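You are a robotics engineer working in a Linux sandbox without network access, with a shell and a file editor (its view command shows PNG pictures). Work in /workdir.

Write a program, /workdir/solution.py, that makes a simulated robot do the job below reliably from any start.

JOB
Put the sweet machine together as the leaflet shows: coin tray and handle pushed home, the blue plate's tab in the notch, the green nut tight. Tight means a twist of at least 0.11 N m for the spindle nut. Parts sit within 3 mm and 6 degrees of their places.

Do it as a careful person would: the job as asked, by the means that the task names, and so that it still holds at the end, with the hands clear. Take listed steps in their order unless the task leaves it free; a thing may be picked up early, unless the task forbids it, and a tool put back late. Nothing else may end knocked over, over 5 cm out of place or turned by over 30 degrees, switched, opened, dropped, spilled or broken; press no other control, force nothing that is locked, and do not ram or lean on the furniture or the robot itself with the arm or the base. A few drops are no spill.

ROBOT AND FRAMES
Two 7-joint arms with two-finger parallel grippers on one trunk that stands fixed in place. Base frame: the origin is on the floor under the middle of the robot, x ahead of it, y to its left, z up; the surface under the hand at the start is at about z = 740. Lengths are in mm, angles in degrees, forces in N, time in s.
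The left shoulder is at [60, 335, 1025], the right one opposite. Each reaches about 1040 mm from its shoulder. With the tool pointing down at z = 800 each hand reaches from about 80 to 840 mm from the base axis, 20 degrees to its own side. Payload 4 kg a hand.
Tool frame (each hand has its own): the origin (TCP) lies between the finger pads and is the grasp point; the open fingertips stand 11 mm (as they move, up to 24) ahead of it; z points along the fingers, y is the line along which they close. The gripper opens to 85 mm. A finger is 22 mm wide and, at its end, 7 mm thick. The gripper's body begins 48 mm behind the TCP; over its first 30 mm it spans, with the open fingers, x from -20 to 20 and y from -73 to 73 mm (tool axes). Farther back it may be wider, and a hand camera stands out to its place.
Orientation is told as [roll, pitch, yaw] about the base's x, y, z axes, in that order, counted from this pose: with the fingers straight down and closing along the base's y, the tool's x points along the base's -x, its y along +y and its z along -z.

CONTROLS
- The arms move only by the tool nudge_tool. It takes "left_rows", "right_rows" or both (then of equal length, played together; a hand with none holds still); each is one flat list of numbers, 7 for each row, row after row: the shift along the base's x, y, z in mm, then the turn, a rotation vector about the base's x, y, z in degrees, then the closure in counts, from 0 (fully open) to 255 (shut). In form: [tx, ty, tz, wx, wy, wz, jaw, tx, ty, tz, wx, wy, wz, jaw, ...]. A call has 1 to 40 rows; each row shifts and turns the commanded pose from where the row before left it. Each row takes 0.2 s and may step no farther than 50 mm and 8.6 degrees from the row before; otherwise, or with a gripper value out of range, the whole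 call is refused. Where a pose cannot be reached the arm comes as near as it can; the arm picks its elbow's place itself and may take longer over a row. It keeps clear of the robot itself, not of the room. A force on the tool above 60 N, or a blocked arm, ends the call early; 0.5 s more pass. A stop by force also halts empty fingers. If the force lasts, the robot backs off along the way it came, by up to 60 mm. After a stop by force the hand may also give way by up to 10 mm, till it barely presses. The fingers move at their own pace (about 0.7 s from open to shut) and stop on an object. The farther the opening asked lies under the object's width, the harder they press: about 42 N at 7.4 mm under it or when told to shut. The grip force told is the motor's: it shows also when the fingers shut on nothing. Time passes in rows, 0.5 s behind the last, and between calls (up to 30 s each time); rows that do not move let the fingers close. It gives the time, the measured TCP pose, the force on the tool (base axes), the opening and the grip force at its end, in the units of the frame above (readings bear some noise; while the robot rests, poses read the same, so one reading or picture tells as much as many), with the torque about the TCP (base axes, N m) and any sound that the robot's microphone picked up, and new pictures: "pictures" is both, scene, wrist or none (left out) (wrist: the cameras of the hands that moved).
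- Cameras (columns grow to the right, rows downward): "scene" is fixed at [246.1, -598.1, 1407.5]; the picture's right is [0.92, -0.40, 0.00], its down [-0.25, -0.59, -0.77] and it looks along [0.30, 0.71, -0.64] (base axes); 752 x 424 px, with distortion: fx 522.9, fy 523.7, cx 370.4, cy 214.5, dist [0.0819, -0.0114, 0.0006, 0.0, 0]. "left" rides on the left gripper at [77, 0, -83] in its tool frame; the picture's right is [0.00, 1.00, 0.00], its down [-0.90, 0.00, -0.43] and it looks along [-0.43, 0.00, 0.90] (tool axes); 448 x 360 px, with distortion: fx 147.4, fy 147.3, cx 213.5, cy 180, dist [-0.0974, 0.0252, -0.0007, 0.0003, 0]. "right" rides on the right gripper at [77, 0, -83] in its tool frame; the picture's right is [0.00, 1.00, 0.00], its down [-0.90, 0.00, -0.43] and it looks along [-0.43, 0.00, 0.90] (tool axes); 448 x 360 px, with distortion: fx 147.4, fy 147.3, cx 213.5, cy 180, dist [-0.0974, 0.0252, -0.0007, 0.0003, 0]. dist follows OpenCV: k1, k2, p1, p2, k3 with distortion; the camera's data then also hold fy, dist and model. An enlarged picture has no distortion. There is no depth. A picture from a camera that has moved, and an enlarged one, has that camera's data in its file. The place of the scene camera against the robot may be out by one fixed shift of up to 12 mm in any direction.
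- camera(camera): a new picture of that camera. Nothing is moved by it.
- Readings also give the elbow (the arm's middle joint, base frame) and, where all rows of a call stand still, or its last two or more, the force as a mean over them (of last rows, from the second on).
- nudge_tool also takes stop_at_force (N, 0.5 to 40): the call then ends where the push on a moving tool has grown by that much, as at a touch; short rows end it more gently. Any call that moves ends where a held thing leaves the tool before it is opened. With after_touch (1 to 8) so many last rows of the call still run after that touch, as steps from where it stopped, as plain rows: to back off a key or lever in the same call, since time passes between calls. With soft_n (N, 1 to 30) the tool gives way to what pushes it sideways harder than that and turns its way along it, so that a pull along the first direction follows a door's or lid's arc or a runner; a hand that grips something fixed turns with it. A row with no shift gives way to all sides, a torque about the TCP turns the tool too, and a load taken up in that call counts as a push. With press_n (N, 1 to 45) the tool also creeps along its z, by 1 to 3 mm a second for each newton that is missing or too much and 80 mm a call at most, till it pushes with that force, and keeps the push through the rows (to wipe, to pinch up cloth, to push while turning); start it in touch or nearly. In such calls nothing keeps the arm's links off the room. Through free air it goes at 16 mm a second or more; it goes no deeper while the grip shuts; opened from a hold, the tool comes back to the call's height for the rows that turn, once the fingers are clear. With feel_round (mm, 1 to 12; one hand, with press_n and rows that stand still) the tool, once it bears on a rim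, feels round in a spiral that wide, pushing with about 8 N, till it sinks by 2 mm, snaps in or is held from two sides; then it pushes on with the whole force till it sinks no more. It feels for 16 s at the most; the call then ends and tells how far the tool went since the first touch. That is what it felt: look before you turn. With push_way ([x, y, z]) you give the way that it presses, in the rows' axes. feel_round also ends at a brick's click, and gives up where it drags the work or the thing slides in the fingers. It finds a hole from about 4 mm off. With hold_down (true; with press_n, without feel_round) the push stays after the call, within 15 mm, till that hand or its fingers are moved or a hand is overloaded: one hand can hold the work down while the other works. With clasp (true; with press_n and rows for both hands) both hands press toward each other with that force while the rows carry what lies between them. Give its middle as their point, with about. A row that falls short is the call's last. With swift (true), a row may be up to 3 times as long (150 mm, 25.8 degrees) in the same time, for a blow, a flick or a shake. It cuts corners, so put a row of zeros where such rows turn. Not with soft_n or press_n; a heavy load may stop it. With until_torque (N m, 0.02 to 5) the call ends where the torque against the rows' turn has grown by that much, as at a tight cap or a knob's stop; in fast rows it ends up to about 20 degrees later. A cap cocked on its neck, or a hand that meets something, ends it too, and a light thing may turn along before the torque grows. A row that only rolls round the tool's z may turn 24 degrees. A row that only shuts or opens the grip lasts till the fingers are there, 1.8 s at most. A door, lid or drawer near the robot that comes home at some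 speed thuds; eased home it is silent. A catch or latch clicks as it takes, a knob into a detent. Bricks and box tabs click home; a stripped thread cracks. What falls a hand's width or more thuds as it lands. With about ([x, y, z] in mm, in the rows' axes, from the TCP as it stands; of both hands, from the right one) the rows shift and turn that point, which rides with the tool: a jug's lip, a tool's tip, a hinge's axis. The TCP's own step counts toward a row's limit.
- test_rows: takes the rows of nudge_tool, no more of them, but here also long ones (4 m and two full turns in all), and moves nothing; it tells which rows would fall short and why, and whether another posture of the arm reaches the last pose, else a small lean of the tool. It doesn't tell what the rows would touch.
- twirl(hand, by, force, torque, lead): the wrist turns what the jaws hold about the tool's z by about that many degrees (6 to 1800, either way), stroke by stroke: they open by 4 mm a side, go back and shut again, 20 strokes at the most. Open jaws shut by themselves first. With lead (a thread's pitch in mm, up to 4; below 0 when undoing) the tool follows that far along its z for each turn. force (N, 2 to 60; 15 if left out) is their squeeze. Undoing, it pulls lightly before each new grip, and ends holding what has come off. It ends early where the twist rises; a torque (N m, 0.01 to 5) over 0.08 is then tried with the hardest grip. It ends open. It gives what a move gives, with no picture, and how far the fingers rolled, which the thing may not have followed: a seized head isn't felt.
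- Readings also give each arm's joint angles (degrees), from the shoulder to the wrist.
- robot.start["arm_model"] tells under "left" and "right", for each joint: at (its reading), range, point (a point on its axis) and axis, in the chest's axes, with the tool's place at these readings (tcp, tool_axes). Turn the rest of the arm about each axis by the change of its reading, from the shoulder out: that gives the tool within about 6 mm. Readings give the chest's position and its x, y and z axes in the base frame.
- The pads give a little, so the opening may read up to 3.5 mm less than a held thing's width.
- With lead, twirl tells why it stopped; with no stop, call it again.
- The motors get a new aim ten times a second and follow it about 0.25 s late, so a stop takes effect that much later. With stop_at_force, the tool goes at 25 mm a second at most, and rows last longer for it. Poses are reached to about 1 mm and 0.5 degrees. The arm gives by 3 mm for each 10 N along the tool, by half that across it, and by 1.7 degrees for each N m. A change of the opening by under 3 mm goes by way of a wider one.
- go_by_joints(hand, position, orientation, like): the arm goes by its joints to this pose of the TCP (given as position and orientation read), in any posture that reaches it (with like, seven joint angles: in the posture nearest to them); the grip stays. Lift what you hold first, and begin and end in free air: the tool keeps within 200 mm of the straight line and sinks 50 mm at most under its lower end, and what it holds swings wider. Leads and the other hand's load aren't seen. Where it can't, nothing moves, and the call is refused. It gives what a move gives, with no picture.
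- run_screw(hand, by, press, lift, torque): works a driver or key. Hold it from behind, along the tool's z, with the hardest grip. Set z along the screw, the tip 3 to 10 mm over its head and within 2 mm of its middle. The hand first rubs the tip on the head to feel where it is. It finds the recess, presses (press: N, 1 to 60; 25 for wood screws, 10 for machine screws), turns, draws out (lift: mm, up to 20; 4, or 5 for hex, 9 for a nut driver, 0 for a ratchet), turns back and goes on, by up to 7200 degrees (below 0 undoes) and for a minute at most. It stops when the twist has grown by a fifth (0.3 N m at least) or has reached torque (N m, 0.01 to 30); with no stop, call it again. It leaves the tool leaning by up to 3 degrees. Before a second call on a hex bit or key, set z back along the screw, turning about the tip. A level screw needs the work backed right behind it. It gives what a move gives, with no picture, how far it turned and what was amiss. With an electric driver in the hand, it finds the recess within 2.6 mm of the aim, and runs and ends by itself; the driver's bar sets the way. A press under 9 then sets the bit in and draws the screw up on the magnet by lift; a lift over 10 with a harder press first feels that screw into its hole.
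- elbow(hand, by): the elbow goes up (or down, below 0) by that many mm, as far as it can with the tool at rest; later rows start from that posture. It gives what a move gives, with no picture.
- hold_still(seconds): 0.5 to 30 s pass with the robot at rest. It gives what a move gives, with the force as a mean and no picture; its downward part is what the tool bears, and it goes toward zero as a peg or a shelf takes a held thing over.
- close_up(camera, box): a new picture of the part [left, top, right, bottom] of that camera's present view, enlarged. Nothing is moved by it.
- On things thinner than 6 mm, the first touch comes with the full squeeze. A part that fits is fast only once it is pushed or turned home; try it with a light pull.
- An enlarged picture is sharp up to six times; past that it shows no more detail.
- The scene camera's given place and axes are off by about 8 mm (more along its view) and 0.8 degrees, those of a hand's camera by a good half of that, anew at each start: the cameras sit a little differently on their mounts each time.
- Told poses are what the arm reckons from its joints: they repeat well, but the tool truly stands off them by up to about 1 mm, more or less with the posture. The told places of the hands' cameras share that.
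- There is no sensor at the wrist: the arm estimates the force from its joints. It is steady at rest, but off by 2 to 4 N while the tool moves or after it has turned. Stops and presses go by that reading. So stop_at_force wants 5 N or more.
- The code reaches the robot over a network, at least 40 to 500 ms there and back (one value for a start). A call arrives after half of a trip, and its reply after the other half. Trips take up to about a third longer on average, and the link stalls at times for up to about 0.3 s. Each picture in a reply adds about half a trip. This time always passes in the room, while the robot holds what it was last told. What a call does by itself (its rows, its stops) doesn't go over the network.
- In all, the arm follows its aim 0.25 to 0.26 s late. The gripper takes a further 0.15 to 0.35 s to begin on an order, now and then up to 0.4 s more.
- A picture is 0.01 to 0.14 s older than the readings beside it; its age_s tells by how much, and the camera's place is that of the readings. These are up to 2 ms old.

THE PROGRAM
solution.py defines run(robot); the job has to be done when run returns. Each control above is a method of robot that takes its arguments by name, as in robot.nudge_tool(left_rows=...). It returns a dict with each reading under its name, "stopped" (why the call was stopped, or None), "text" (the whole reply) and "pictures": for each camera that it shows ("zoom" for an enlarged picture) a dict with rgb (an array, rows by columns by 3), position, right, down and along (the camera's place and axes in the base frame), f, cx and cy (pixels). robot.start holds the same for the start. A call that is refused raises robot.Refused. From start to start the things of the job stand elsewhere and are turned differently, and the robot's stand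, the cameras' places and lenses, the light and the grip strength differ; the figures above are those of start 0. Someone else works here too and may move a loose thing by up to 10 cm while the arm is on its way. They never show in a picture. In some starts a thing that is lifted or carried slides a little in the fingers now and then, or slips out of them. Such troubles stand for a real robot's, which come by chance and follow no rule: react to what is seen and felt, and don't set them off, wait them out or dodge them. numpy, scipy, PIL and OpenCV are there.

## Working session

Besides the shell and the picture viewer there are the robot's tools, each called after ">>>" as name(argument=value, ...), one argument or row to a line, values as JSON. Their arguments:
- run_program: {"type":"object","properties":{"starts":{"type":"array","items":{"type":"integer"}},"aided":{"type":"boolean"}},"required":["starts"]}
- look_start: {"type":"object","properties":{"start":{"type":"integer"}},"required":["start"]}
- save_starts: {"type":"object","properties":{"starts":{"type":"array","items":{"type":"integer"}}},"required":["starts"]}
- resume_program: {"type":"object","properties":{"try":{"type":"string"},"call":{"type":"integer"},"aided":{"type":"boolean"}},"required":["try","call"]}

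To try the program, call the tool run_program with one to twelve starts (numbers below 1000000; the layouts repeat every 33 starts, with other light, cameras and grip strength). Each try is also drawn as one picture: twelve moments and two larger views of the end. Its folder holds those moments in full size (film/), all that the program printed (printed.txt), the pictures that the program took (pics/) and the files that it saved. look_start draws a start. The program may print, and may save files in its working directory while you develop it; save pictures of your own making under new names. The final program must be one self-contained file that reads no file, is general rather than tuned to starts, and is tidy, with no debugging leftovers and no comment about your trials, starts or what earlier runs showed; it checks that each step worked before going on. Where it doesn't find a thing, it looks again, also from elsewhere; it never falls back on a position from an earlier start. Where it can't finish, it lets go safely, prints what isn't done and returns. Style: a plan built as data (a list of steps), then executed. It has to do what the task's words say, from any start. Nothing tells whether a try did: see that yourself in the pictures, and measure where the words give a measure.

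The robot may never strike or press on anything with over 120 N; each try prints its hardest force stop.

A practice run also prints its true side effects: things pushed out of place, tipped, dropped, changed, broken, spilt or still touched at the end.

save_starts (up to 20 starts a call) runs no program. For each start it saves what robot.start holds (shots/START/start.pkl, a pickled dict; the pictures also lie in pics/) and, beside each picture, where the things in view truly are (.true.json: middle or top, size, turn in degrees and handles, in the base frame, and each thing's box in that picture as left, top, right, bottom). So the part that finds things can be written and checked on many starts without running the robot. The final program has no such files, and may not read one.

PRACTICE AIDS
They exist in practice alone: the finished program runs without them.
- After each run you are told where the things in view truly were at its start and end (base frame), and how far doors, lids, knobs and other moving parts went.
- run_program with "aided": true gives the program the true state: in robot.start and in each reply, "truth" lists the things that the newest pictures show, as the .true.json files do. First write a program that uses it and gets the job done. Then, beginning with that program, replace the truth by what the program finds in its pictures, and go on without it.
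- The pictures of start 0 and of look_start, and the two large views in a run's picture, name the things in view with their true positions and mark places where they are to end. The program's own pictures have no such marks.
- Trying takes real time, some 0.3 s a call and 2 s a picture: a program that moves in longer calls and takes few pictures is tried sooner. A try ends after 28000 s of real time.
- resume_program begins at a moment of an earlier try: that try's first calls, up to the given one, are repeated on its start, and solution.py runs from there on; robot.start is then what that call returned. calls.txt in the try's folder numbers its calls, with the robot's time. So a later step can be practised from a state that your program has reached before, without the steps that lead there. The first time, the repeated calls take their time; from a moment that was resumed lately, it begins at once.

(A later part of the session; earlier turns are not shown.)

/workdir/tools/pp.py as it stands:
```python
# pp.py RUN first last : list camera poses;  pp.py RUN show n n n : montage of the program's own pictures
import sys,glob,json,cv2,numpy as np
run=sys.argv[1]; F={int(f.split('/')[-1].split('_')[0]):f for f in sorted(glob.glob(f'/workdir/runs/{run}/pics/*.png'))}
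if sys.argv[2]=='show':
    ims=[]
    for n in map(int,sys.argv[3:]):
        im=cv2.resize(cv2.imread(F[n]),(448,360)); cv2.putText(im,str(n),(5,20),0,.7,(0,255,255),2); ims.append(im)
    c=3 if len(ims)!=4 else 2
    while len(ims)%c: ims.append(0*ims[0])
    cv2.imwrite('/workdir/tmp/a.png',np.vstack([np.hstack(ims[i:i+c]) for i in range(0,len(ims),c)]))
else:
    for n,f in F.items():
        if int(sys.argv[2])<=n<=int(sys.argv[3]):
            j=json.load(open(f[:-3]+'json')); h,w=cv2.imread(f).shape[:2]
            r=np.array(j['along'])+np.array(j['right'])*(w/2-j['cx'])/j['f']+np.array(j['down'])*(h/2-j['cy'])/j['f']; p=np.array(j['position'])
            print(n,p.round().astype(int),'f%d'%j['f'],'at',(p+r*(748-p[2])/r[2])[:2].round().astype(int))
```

```bash
cd /workdir && python3 - <<'E'
import glob,cv2,numpy as np
ims=[]
for s in [30,31,32,500,1000,1500,2000,2500,3500,4000]:
    f=sorted(glob.glob(f'runs/082_start{s}/pics/*.png'))[-1]
    im=cv2.resize(cv2.imread(f),(448,360)); cv2.putText(im,str(s),(5,24),0,.8,(0,255,255),2); ims.append(im)
while len(ims)%4: ims.append(0*ims[0])
cv2.imwrite('tmp/last082.png',np.vstack([np.hstack(ims[i:i+4]) for i in range(0,12,4)]))
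E
for s in 1500 3500 500 2500; do echo == $s; ls runs/082_start$s; done
echo 1500; python3 tools/pp.py 082_start1500 0 200
echo 3500; python3 tools/pp.py 082_start3500 90 200
echo 500; python3 tools/pp.py 082_start500 0 60
echo 2500; python3 tools/pp.py 082_start2500 0 60
```

```text
== 1500
calls.txt
film
film.png
pics
printed.txt
solution.py
== 3500
calls.txt
film
film.png
pics
printed.txt
solution.py
== 500
calls.txt
film
film.png
pics
printed.txt
solution.py
== 2500
calls.txt
film
film.png
pics
printed.txt
solution.py
1500
0 [ 153 -963 2121] f562 at [644  93]
7 [ 549 -119 1166] f205 at [ 629 -117]
8 [ 549 -119 1166] f343 at [744  15]
9 [ 549 -119 1166] f666 at [ 766 -195]
11 [ 549 -119 1166] f857 at [ 540 -100]
12 [ 549 -119 1166] f800 at [644 -42]
13 [ 549 -119 1166] f816 at [491  91]
15 [ 549 -119 1166] f857 at [ 491 -206]
22 [ 549  178 1166] f205 at [626 180]
23 [ 549  179 1166] f566 at [703 154]
24 [ 549  179 1166] f854 at [497  82]
28 [ 453  -24 1105] f731 at [ 543 -104]
32 [ 524 -125 1044] f597 at [ 539 -104]
35 [ 533 -113  934] f395 at [ 540 -103]
39 [ 582 -142  925] f394 at [ 540 -102]
42 [549 -95 933] f396 at [ 540 -102]
46 [ 560  -85 1045] f600 at [ 541 -101]
52 [ 434 -152 1104] f728 at [542 -98]
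56 [ 554 -124 1042] f593 at [ 542 -102]
59 [ 547 -112  931] f391 at [ 541 -101]
63 [592 -77 923] f392 at [ 539 -100]
66 [537 -90 931] f390 at [ 538 -101]
70 [ 532  -76 1043] f596 at [ 538 -100]
74 [ 549 -118 1166] f205 at [ 627 -115]
75 [ 549 -118 1166] f349 at [745  14]
76 [ 549 -118 1165] f673 at [ 765 -195]
77 [ 549 -118 1165] f855 at [541 -99]
78 [ 549 -118 1165] f799 at [643 -41]
80 [ 549 -118 1165] f811 at [ 593 -260]
84 [ 549 -228 1165] f834 at [ 594 -254]
87 [ 550 -118 1165] f855 at [ 490 -207]
89 [ 550 -118 1165] f754 at [825  84]
90 [ 550 -118 1165] f862 at [ 390 -165]
91 [ 550 -118 1165] f747 at [ 822 -261]
94 [ 550 -228 1165] f745 at [ 823 -241]
98 [ 549 -118 1165] f851 at [399   3]
104 [ 549  179 1166] f205 at [625 181]
105 [ 549  179 1166] f562 at [702 154]
106 [ 549  179 1166] f854 at [497  84]
107 [ 549  179 1166] f850 at [555 196]
111 [ 548  289 1167] f838 at [557 194]
120 [663  24 904] f493 at [648 -48]
132 [664 -67 906] f495 at [ 649 -137]
136 [ 755  -86 1006] f246 at [777  23]
148 [ 809  -63 1006] f244 at [728  -7]
152 [ 793  -84 1005] f245 at [734   9]
161 [ 803  -66 1006] f243 at [727  -9]
164 [ 662 -277  904] f398 at [ 592 -252]
177 [ 532 -197  902] f396 at [ 596 -235]
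181 [ 547 -205  935] f455 at [ 588 -227]
191 [568  32 938] f208 at [712  -9]
192 [568  32 938] f359 at [632  14]
196 [605  22 888] f359 at [653   9]
3500
92 [ 550 -119 1166] f791 at [626  44]
93 [ 550 -119 1166] f805 at [639 -53]
97 [ 550   -9 1166] f809 at [639 -58]
105 [ 550  180 1166] f205 at [629 183]
106 [ 550  181 1166] f503 at [793 278]
107 [ 550  181 1166] f829 at [595 244]
108 [ 550  181 1166] f854 at [455 299]
109 [ 550  181 1166] f803 at [615  42]
113 [674   2 904] f870 at [609  53]
125 [ 642 -159  905] f870 at [ 577 -107]
129 [ 728  155 1007] f228 at [759  56]
142 [ 758  100 1007] f226 at [666 112]
145 [722  24 985] f213 at [704 156]
156 [618  80 988] f220 at [741 133]
159 [412  51 905] f378 at [503  79]
171 [593  82 904] f375 at [498  82]
174 [460  83 936] f419 at [507  84]
183 [566  -3 937] f185 at [653  84]
184 [566  -3 937] f315 at [616  49]
189 [594  25 887] f315 at [631  64]
200 [608  39 956] f173 at [667  99]
500
0 [ 177  810 1669] f562 at [ 606 -152]
7 [ 550 -120 1167] f205 at [ 630 -119]
8 [ 550 -120 1167] f391 at [658 -79]
9 [ 550 -120 1167] f775 at [ 638 -249]
11 [ 550 -120 1167] f766 at [269  63]
12 [ 550 -120 1167] f846 at [487  19]
13 [ 550 -120 1167] f855 at [ 476 -226]
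14 [ 550 -120 1167] f855 at [375 -46]
16 [ 550 -120 1167] f854 at [ 393 -226]
23 [ 551  182 1166] f205 at [628 182]
24 [ 551  182 1166] f595 at [661  96]
25 [ 551  182 1166] f857 at [354 132]
29 [ 392   91 1106] f730 at [489  17]
33 [ 472   -3 1044] f594 at [484  17]
36 [479   9 933] f393 at [485  18]
40 [532 -14 924] f393 at [486  19]
43 [494  30 933] f396 at [486  20]
47 [ 503   40 1045] f598 at [487  21]
53 [ 361 -253 1101] f740 at [ 477 -222]
57 [ 485 -248 1039] f603 at [ 476 -226]
2500
0 [ 321 -697 1480] f513 at [499  55]
9 [ 550 -121 1165] f205 at [ 630 -119]
10 [ 550 -121 1166] f385 at [670 -67]
11 [ 550 -121 1166] f730 at [ 681 -245]
13 [ 550 -121 1166] f764 at [262  61]
14 [ 550 -121 1166] f824 at [504  65]
15 [ 550 -121 1166] f821 at [ 515 -310]
16 [ 550 -121 1166] f863 at [ 373 -129]
18 [ 550 -121 1166] f823 at [282  13]
19 [ 550 -121 1166] f860 at [461 -44]
26 [ 550  181 1167] f205 at [629 181]
27 [ 550  181 1167] f582 at [679  90]
28 [ 550  181 1167] f846 at [512  57]
29 [ 550  181 1167] f854 at [358 108]
33 [ 410  125 1105] f731 at [514  62]
37 [ 500   39 1044] f594 at [510  61]
40 [505  52 978] f498 at [511  62]
44 [560  35 924] f391 at [512  63]
47 [519  74 932] f392 at [511  65]
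51 [ 527   85 1044] f598 at [512  67]
59 [ 550 -121 1166] f205 at [ 628 -118]
60 [ 550 -121 1166] f383 at [669 -67]
```

View /workdir/tmp/last082.png

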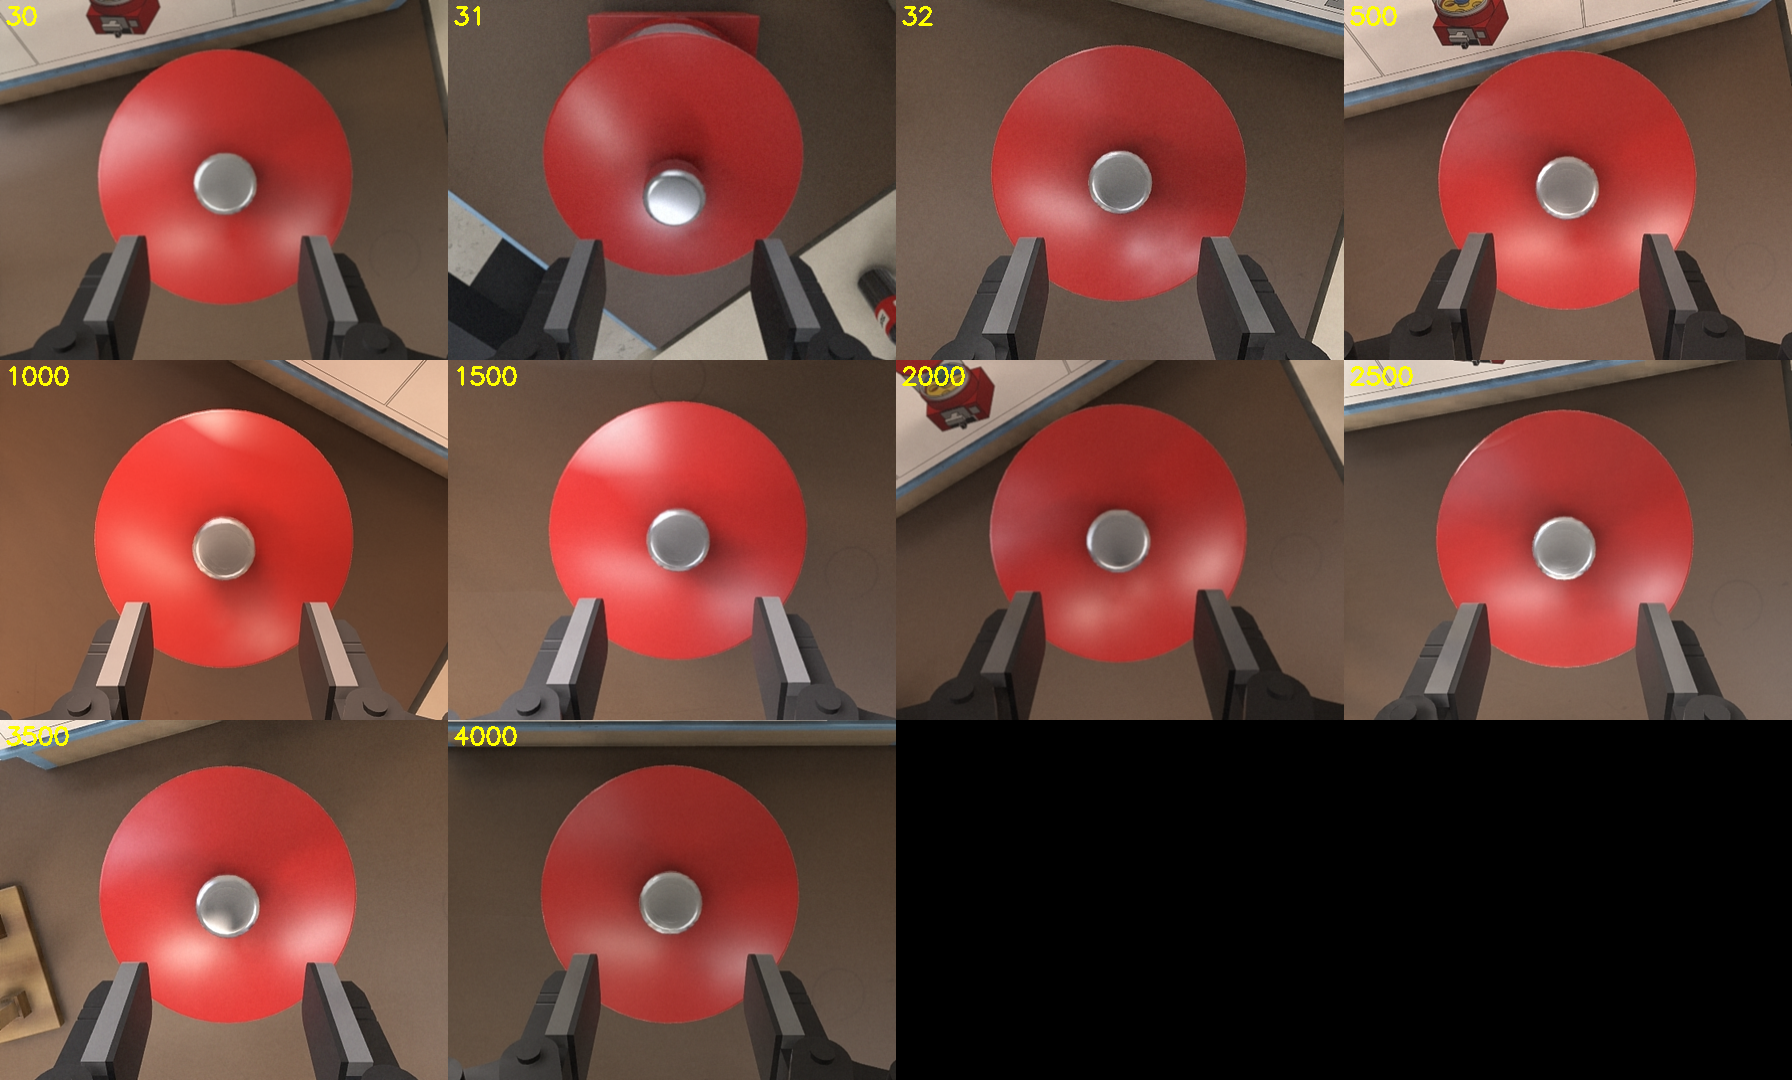

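```bash
cd /workdir && echo 1500; python3 tools/pp.py 082_start1500 196 400; echo 3500; python3 tools/pp.py 082_start3500 0 2000 | tail -24; grep -n "not firm" -B14 -A6 solution.py | head -90
```

```text
1500
196 [605  22 888] f359 at [653   9]
206 [622  17 956] f194 at [725 -13]
207 [622  17 956] f475 at [734 -17]
210 [ 767   36 1005] f244 at [743 -53]
222 [ 651   47 1004] f241 at [652 -33]
225 [524  46 957] f195 at [626   8]
226 [524  46 957] f477 at [634   3]
229 [589 203 924] f775 at [552 195]
243 [526  48 956] f193 at [624   7]
244 [526  48 956] f697 at [587  22]
247 [ 548 -118 1167] f205 at [ 628 -119]
248 [ 548 -118 1166] f389 at [668  22]
250 [ 548 -118 1166] f677 at [ 766 -194]
251 [ 548 -118 1166] f855 at [541 -98]
252 [ 548 -118 1166] f810 at [ 645 -132]
253 [ 548 -118 1166] f855 at [ 490 -206]
254 [ 548 -118 1166] f862 at [ 390 -166]
255 [ 548 -118 1166] f749 at [732 -32]
256 [ 548 -118 1166] f747 at [ 824 -259]
259 [ 548 -228 1167] f745 at [ 823 -240]
267 [ 549  179 1166] f205 at [627 181]
268 [ 549  179 1166] f373 at [692 -58]
269 [ 549  179 1166] f564 at [704 154]
270 [ 549  179 1166] f854 at [498  84]
271 [ 549  179 1166] f851 at [556 161]
274 [ 549   69 1166] f839 at [557 166]
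279 [591 161 923] f730 at [554 160]
289 [585  16 959] f166 at [613  10]
290 [585  16 959] f600 at [525  46]
294 [602   8 915] f600 at [554  32]
306 [526  43 957] f183 at [615   9]
307 [526  43 957] f670 at [605  12]
313 [573  88 912] f752 at [492  87]
321 [ 698   -8 1025] f268 at [635  -6]
322 [ 698   -8 1025] f646 at [491 -29]
326 [ 735   -3 1003] f644 at [544 -20]
336 [734  -4 986] f242 at [610  -6]
337 [734  -4 985] f750 at [616 -13]
340 [ 621 -103  913] f508 at [539 -98]
348 [ 677  -20 1029] f263 at [643  -2]
349 [ 677  -20 1029] f415 at [481  69]
353 [ 730  -42 1007] f414 at [549  40]
360 [ 730  -42 1008] f271 at [619   8]
361 [ 730  -42 1007] f514 at [612  11]
364 [ 646 -104  929] f527 at [ 648 -136]
372 [ 642  -24 1044] f291 at [649  -1]
373 [ 642  -24 1044] f415 at [607 -96]
377 [ 690   11 1023] f418 at [651 -57]
382 [688  12 996] f415 at [655 -51]
392 [ 674    1 1040] f291 at [636 -11]
393 [ 675    1 1040] f512 at [671 -33]
396 [ 546 -148  905] f871 at [ 492 -207]
3500
357 [ 679  214 1020] f793 at [746  56]
420 [ 684  215 1037] f280 at [706 110]
421 [ 684  215 1037] f870 at [732  75]
422 [ 684  215 1037] f280 at [706 110]
423 [ 684  215 1037] f491 at [752 113]
426 [608  39 956] f174 at [668 101]
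427 [608  39 957] f646 at [668 100]
430 [710 190 979] f347 at [795 285]
439 [ 636   83 1103] f349 at [729 142]
440 [ 636   83 1103] f275 at [872 255]
444 [ 634   84 1047] f277 at [836 226]
452 [ 635   83 1086] f349 at [790 190]
455 [ 766 -131  951] f402 at [ 728 -106]
467 [ 769  124 1125] f354 at [614 175]
472 [ 550 -119 1166] f205 at [ 629 -118]
473 [ 550 -119 1166] f348 at [ 747 -111]
474 [ 550 -119 1166] f669 at [743 -41]
479 [ 551  181 1168] f205 at [631 182]
480 [ 551  181 1168] f349 at [748 118]
483 [757 -38 951] f403 at [712 -37]
491 [ 678  150 1127] f397 at [737 139]
492 [ 678  150 1127] f299 at [555 187]
496 [ 748  131 1106] f300 at [630 169]
504 [ 728  137 1147] f392 at [684 155]
1190-    def travel(self, goal):
1191-        """Goes through free air to a tool pose, unwinding the arm first where it needs that."""
1192-        arm = self.arm
1193-        if length(arm.aim[:3, 3] - arm.tool[:3, 3]) > 3:
1194-            arm.aim = arm.tool
1195-        path = self.way_to(goal) if self.load or not arm.is_wound() else None
1196-        if not path:
1197-            arm.unwind()
1198-            path = self.way_to(goal)
1199-        self.checked(arm.follow(path) if path else "the arm finds no way to go")
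1200-
1201-    def checked(self, stopped):
1202-        """Raises where a move was stopped or the fingers no longer hold their part as they should."""
1203-        if self.load and abs(self.arm.gap - self.load.grasp.grip.width) > 3.5:
1204:            raise Trouble(f"the {self.load.part.name} is not firm in the fingers")
1205-        if stopped:
1206-            raise Trouble(stopped)
1207-
1208-    # ------------------------------------------------------------ looking
1209-
1210-    def view_of(self, part, frame, margin=15):
```

```bash
cd /workdir && python3 tools/pp.py 082_start1500 show 229 243 244 271 279 307 && cp tmp/a.png tmp/s1500.png && python3 tools/pp.py 082_start3500 show 455 467 472 474 483 504 && cp tmp/a.png tmp/s3500.png
```

```text
(no output)
```

View /workdir/tmp/s1500.png

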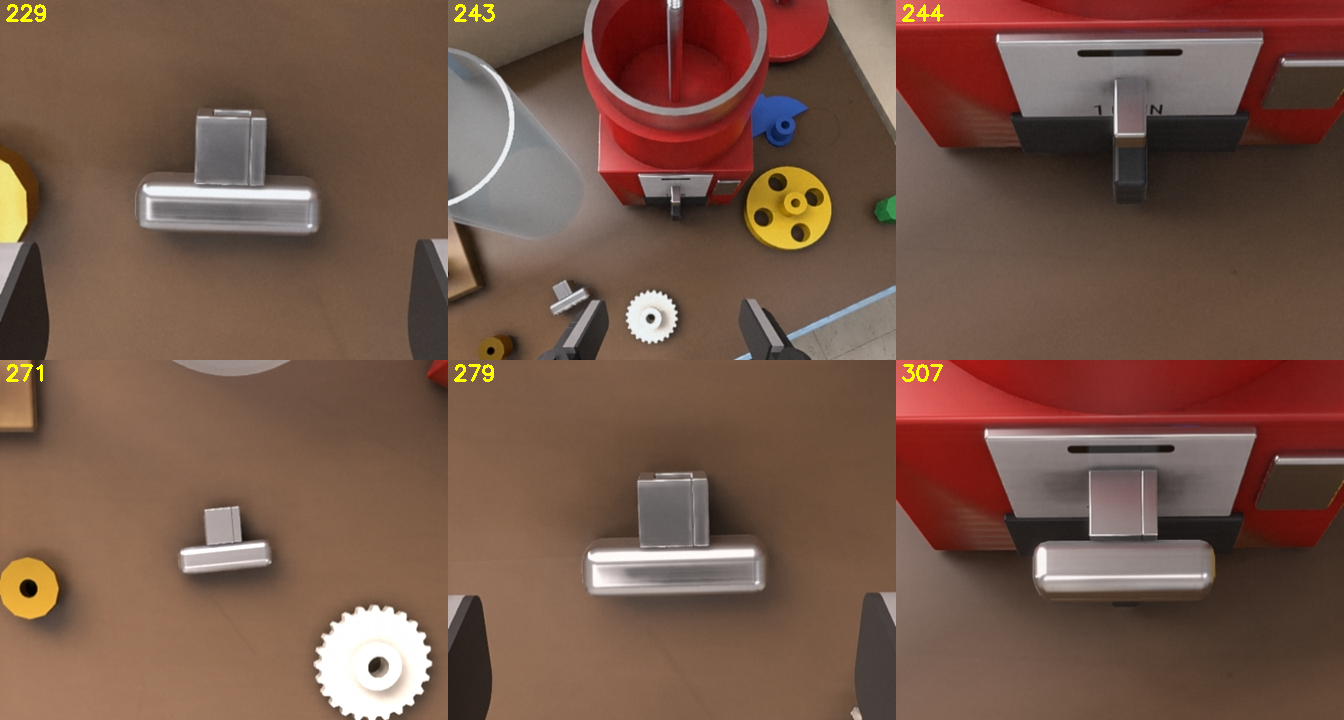

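View /workdir/tmp/s3500.png

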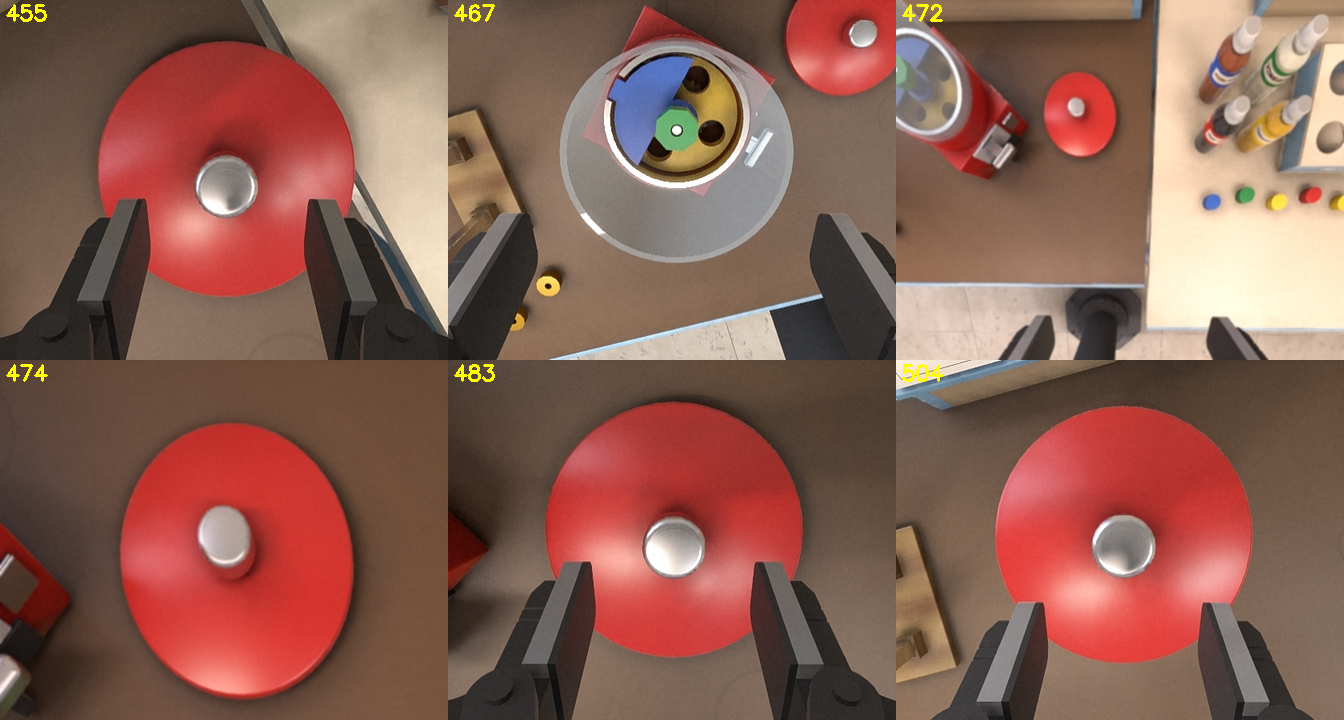

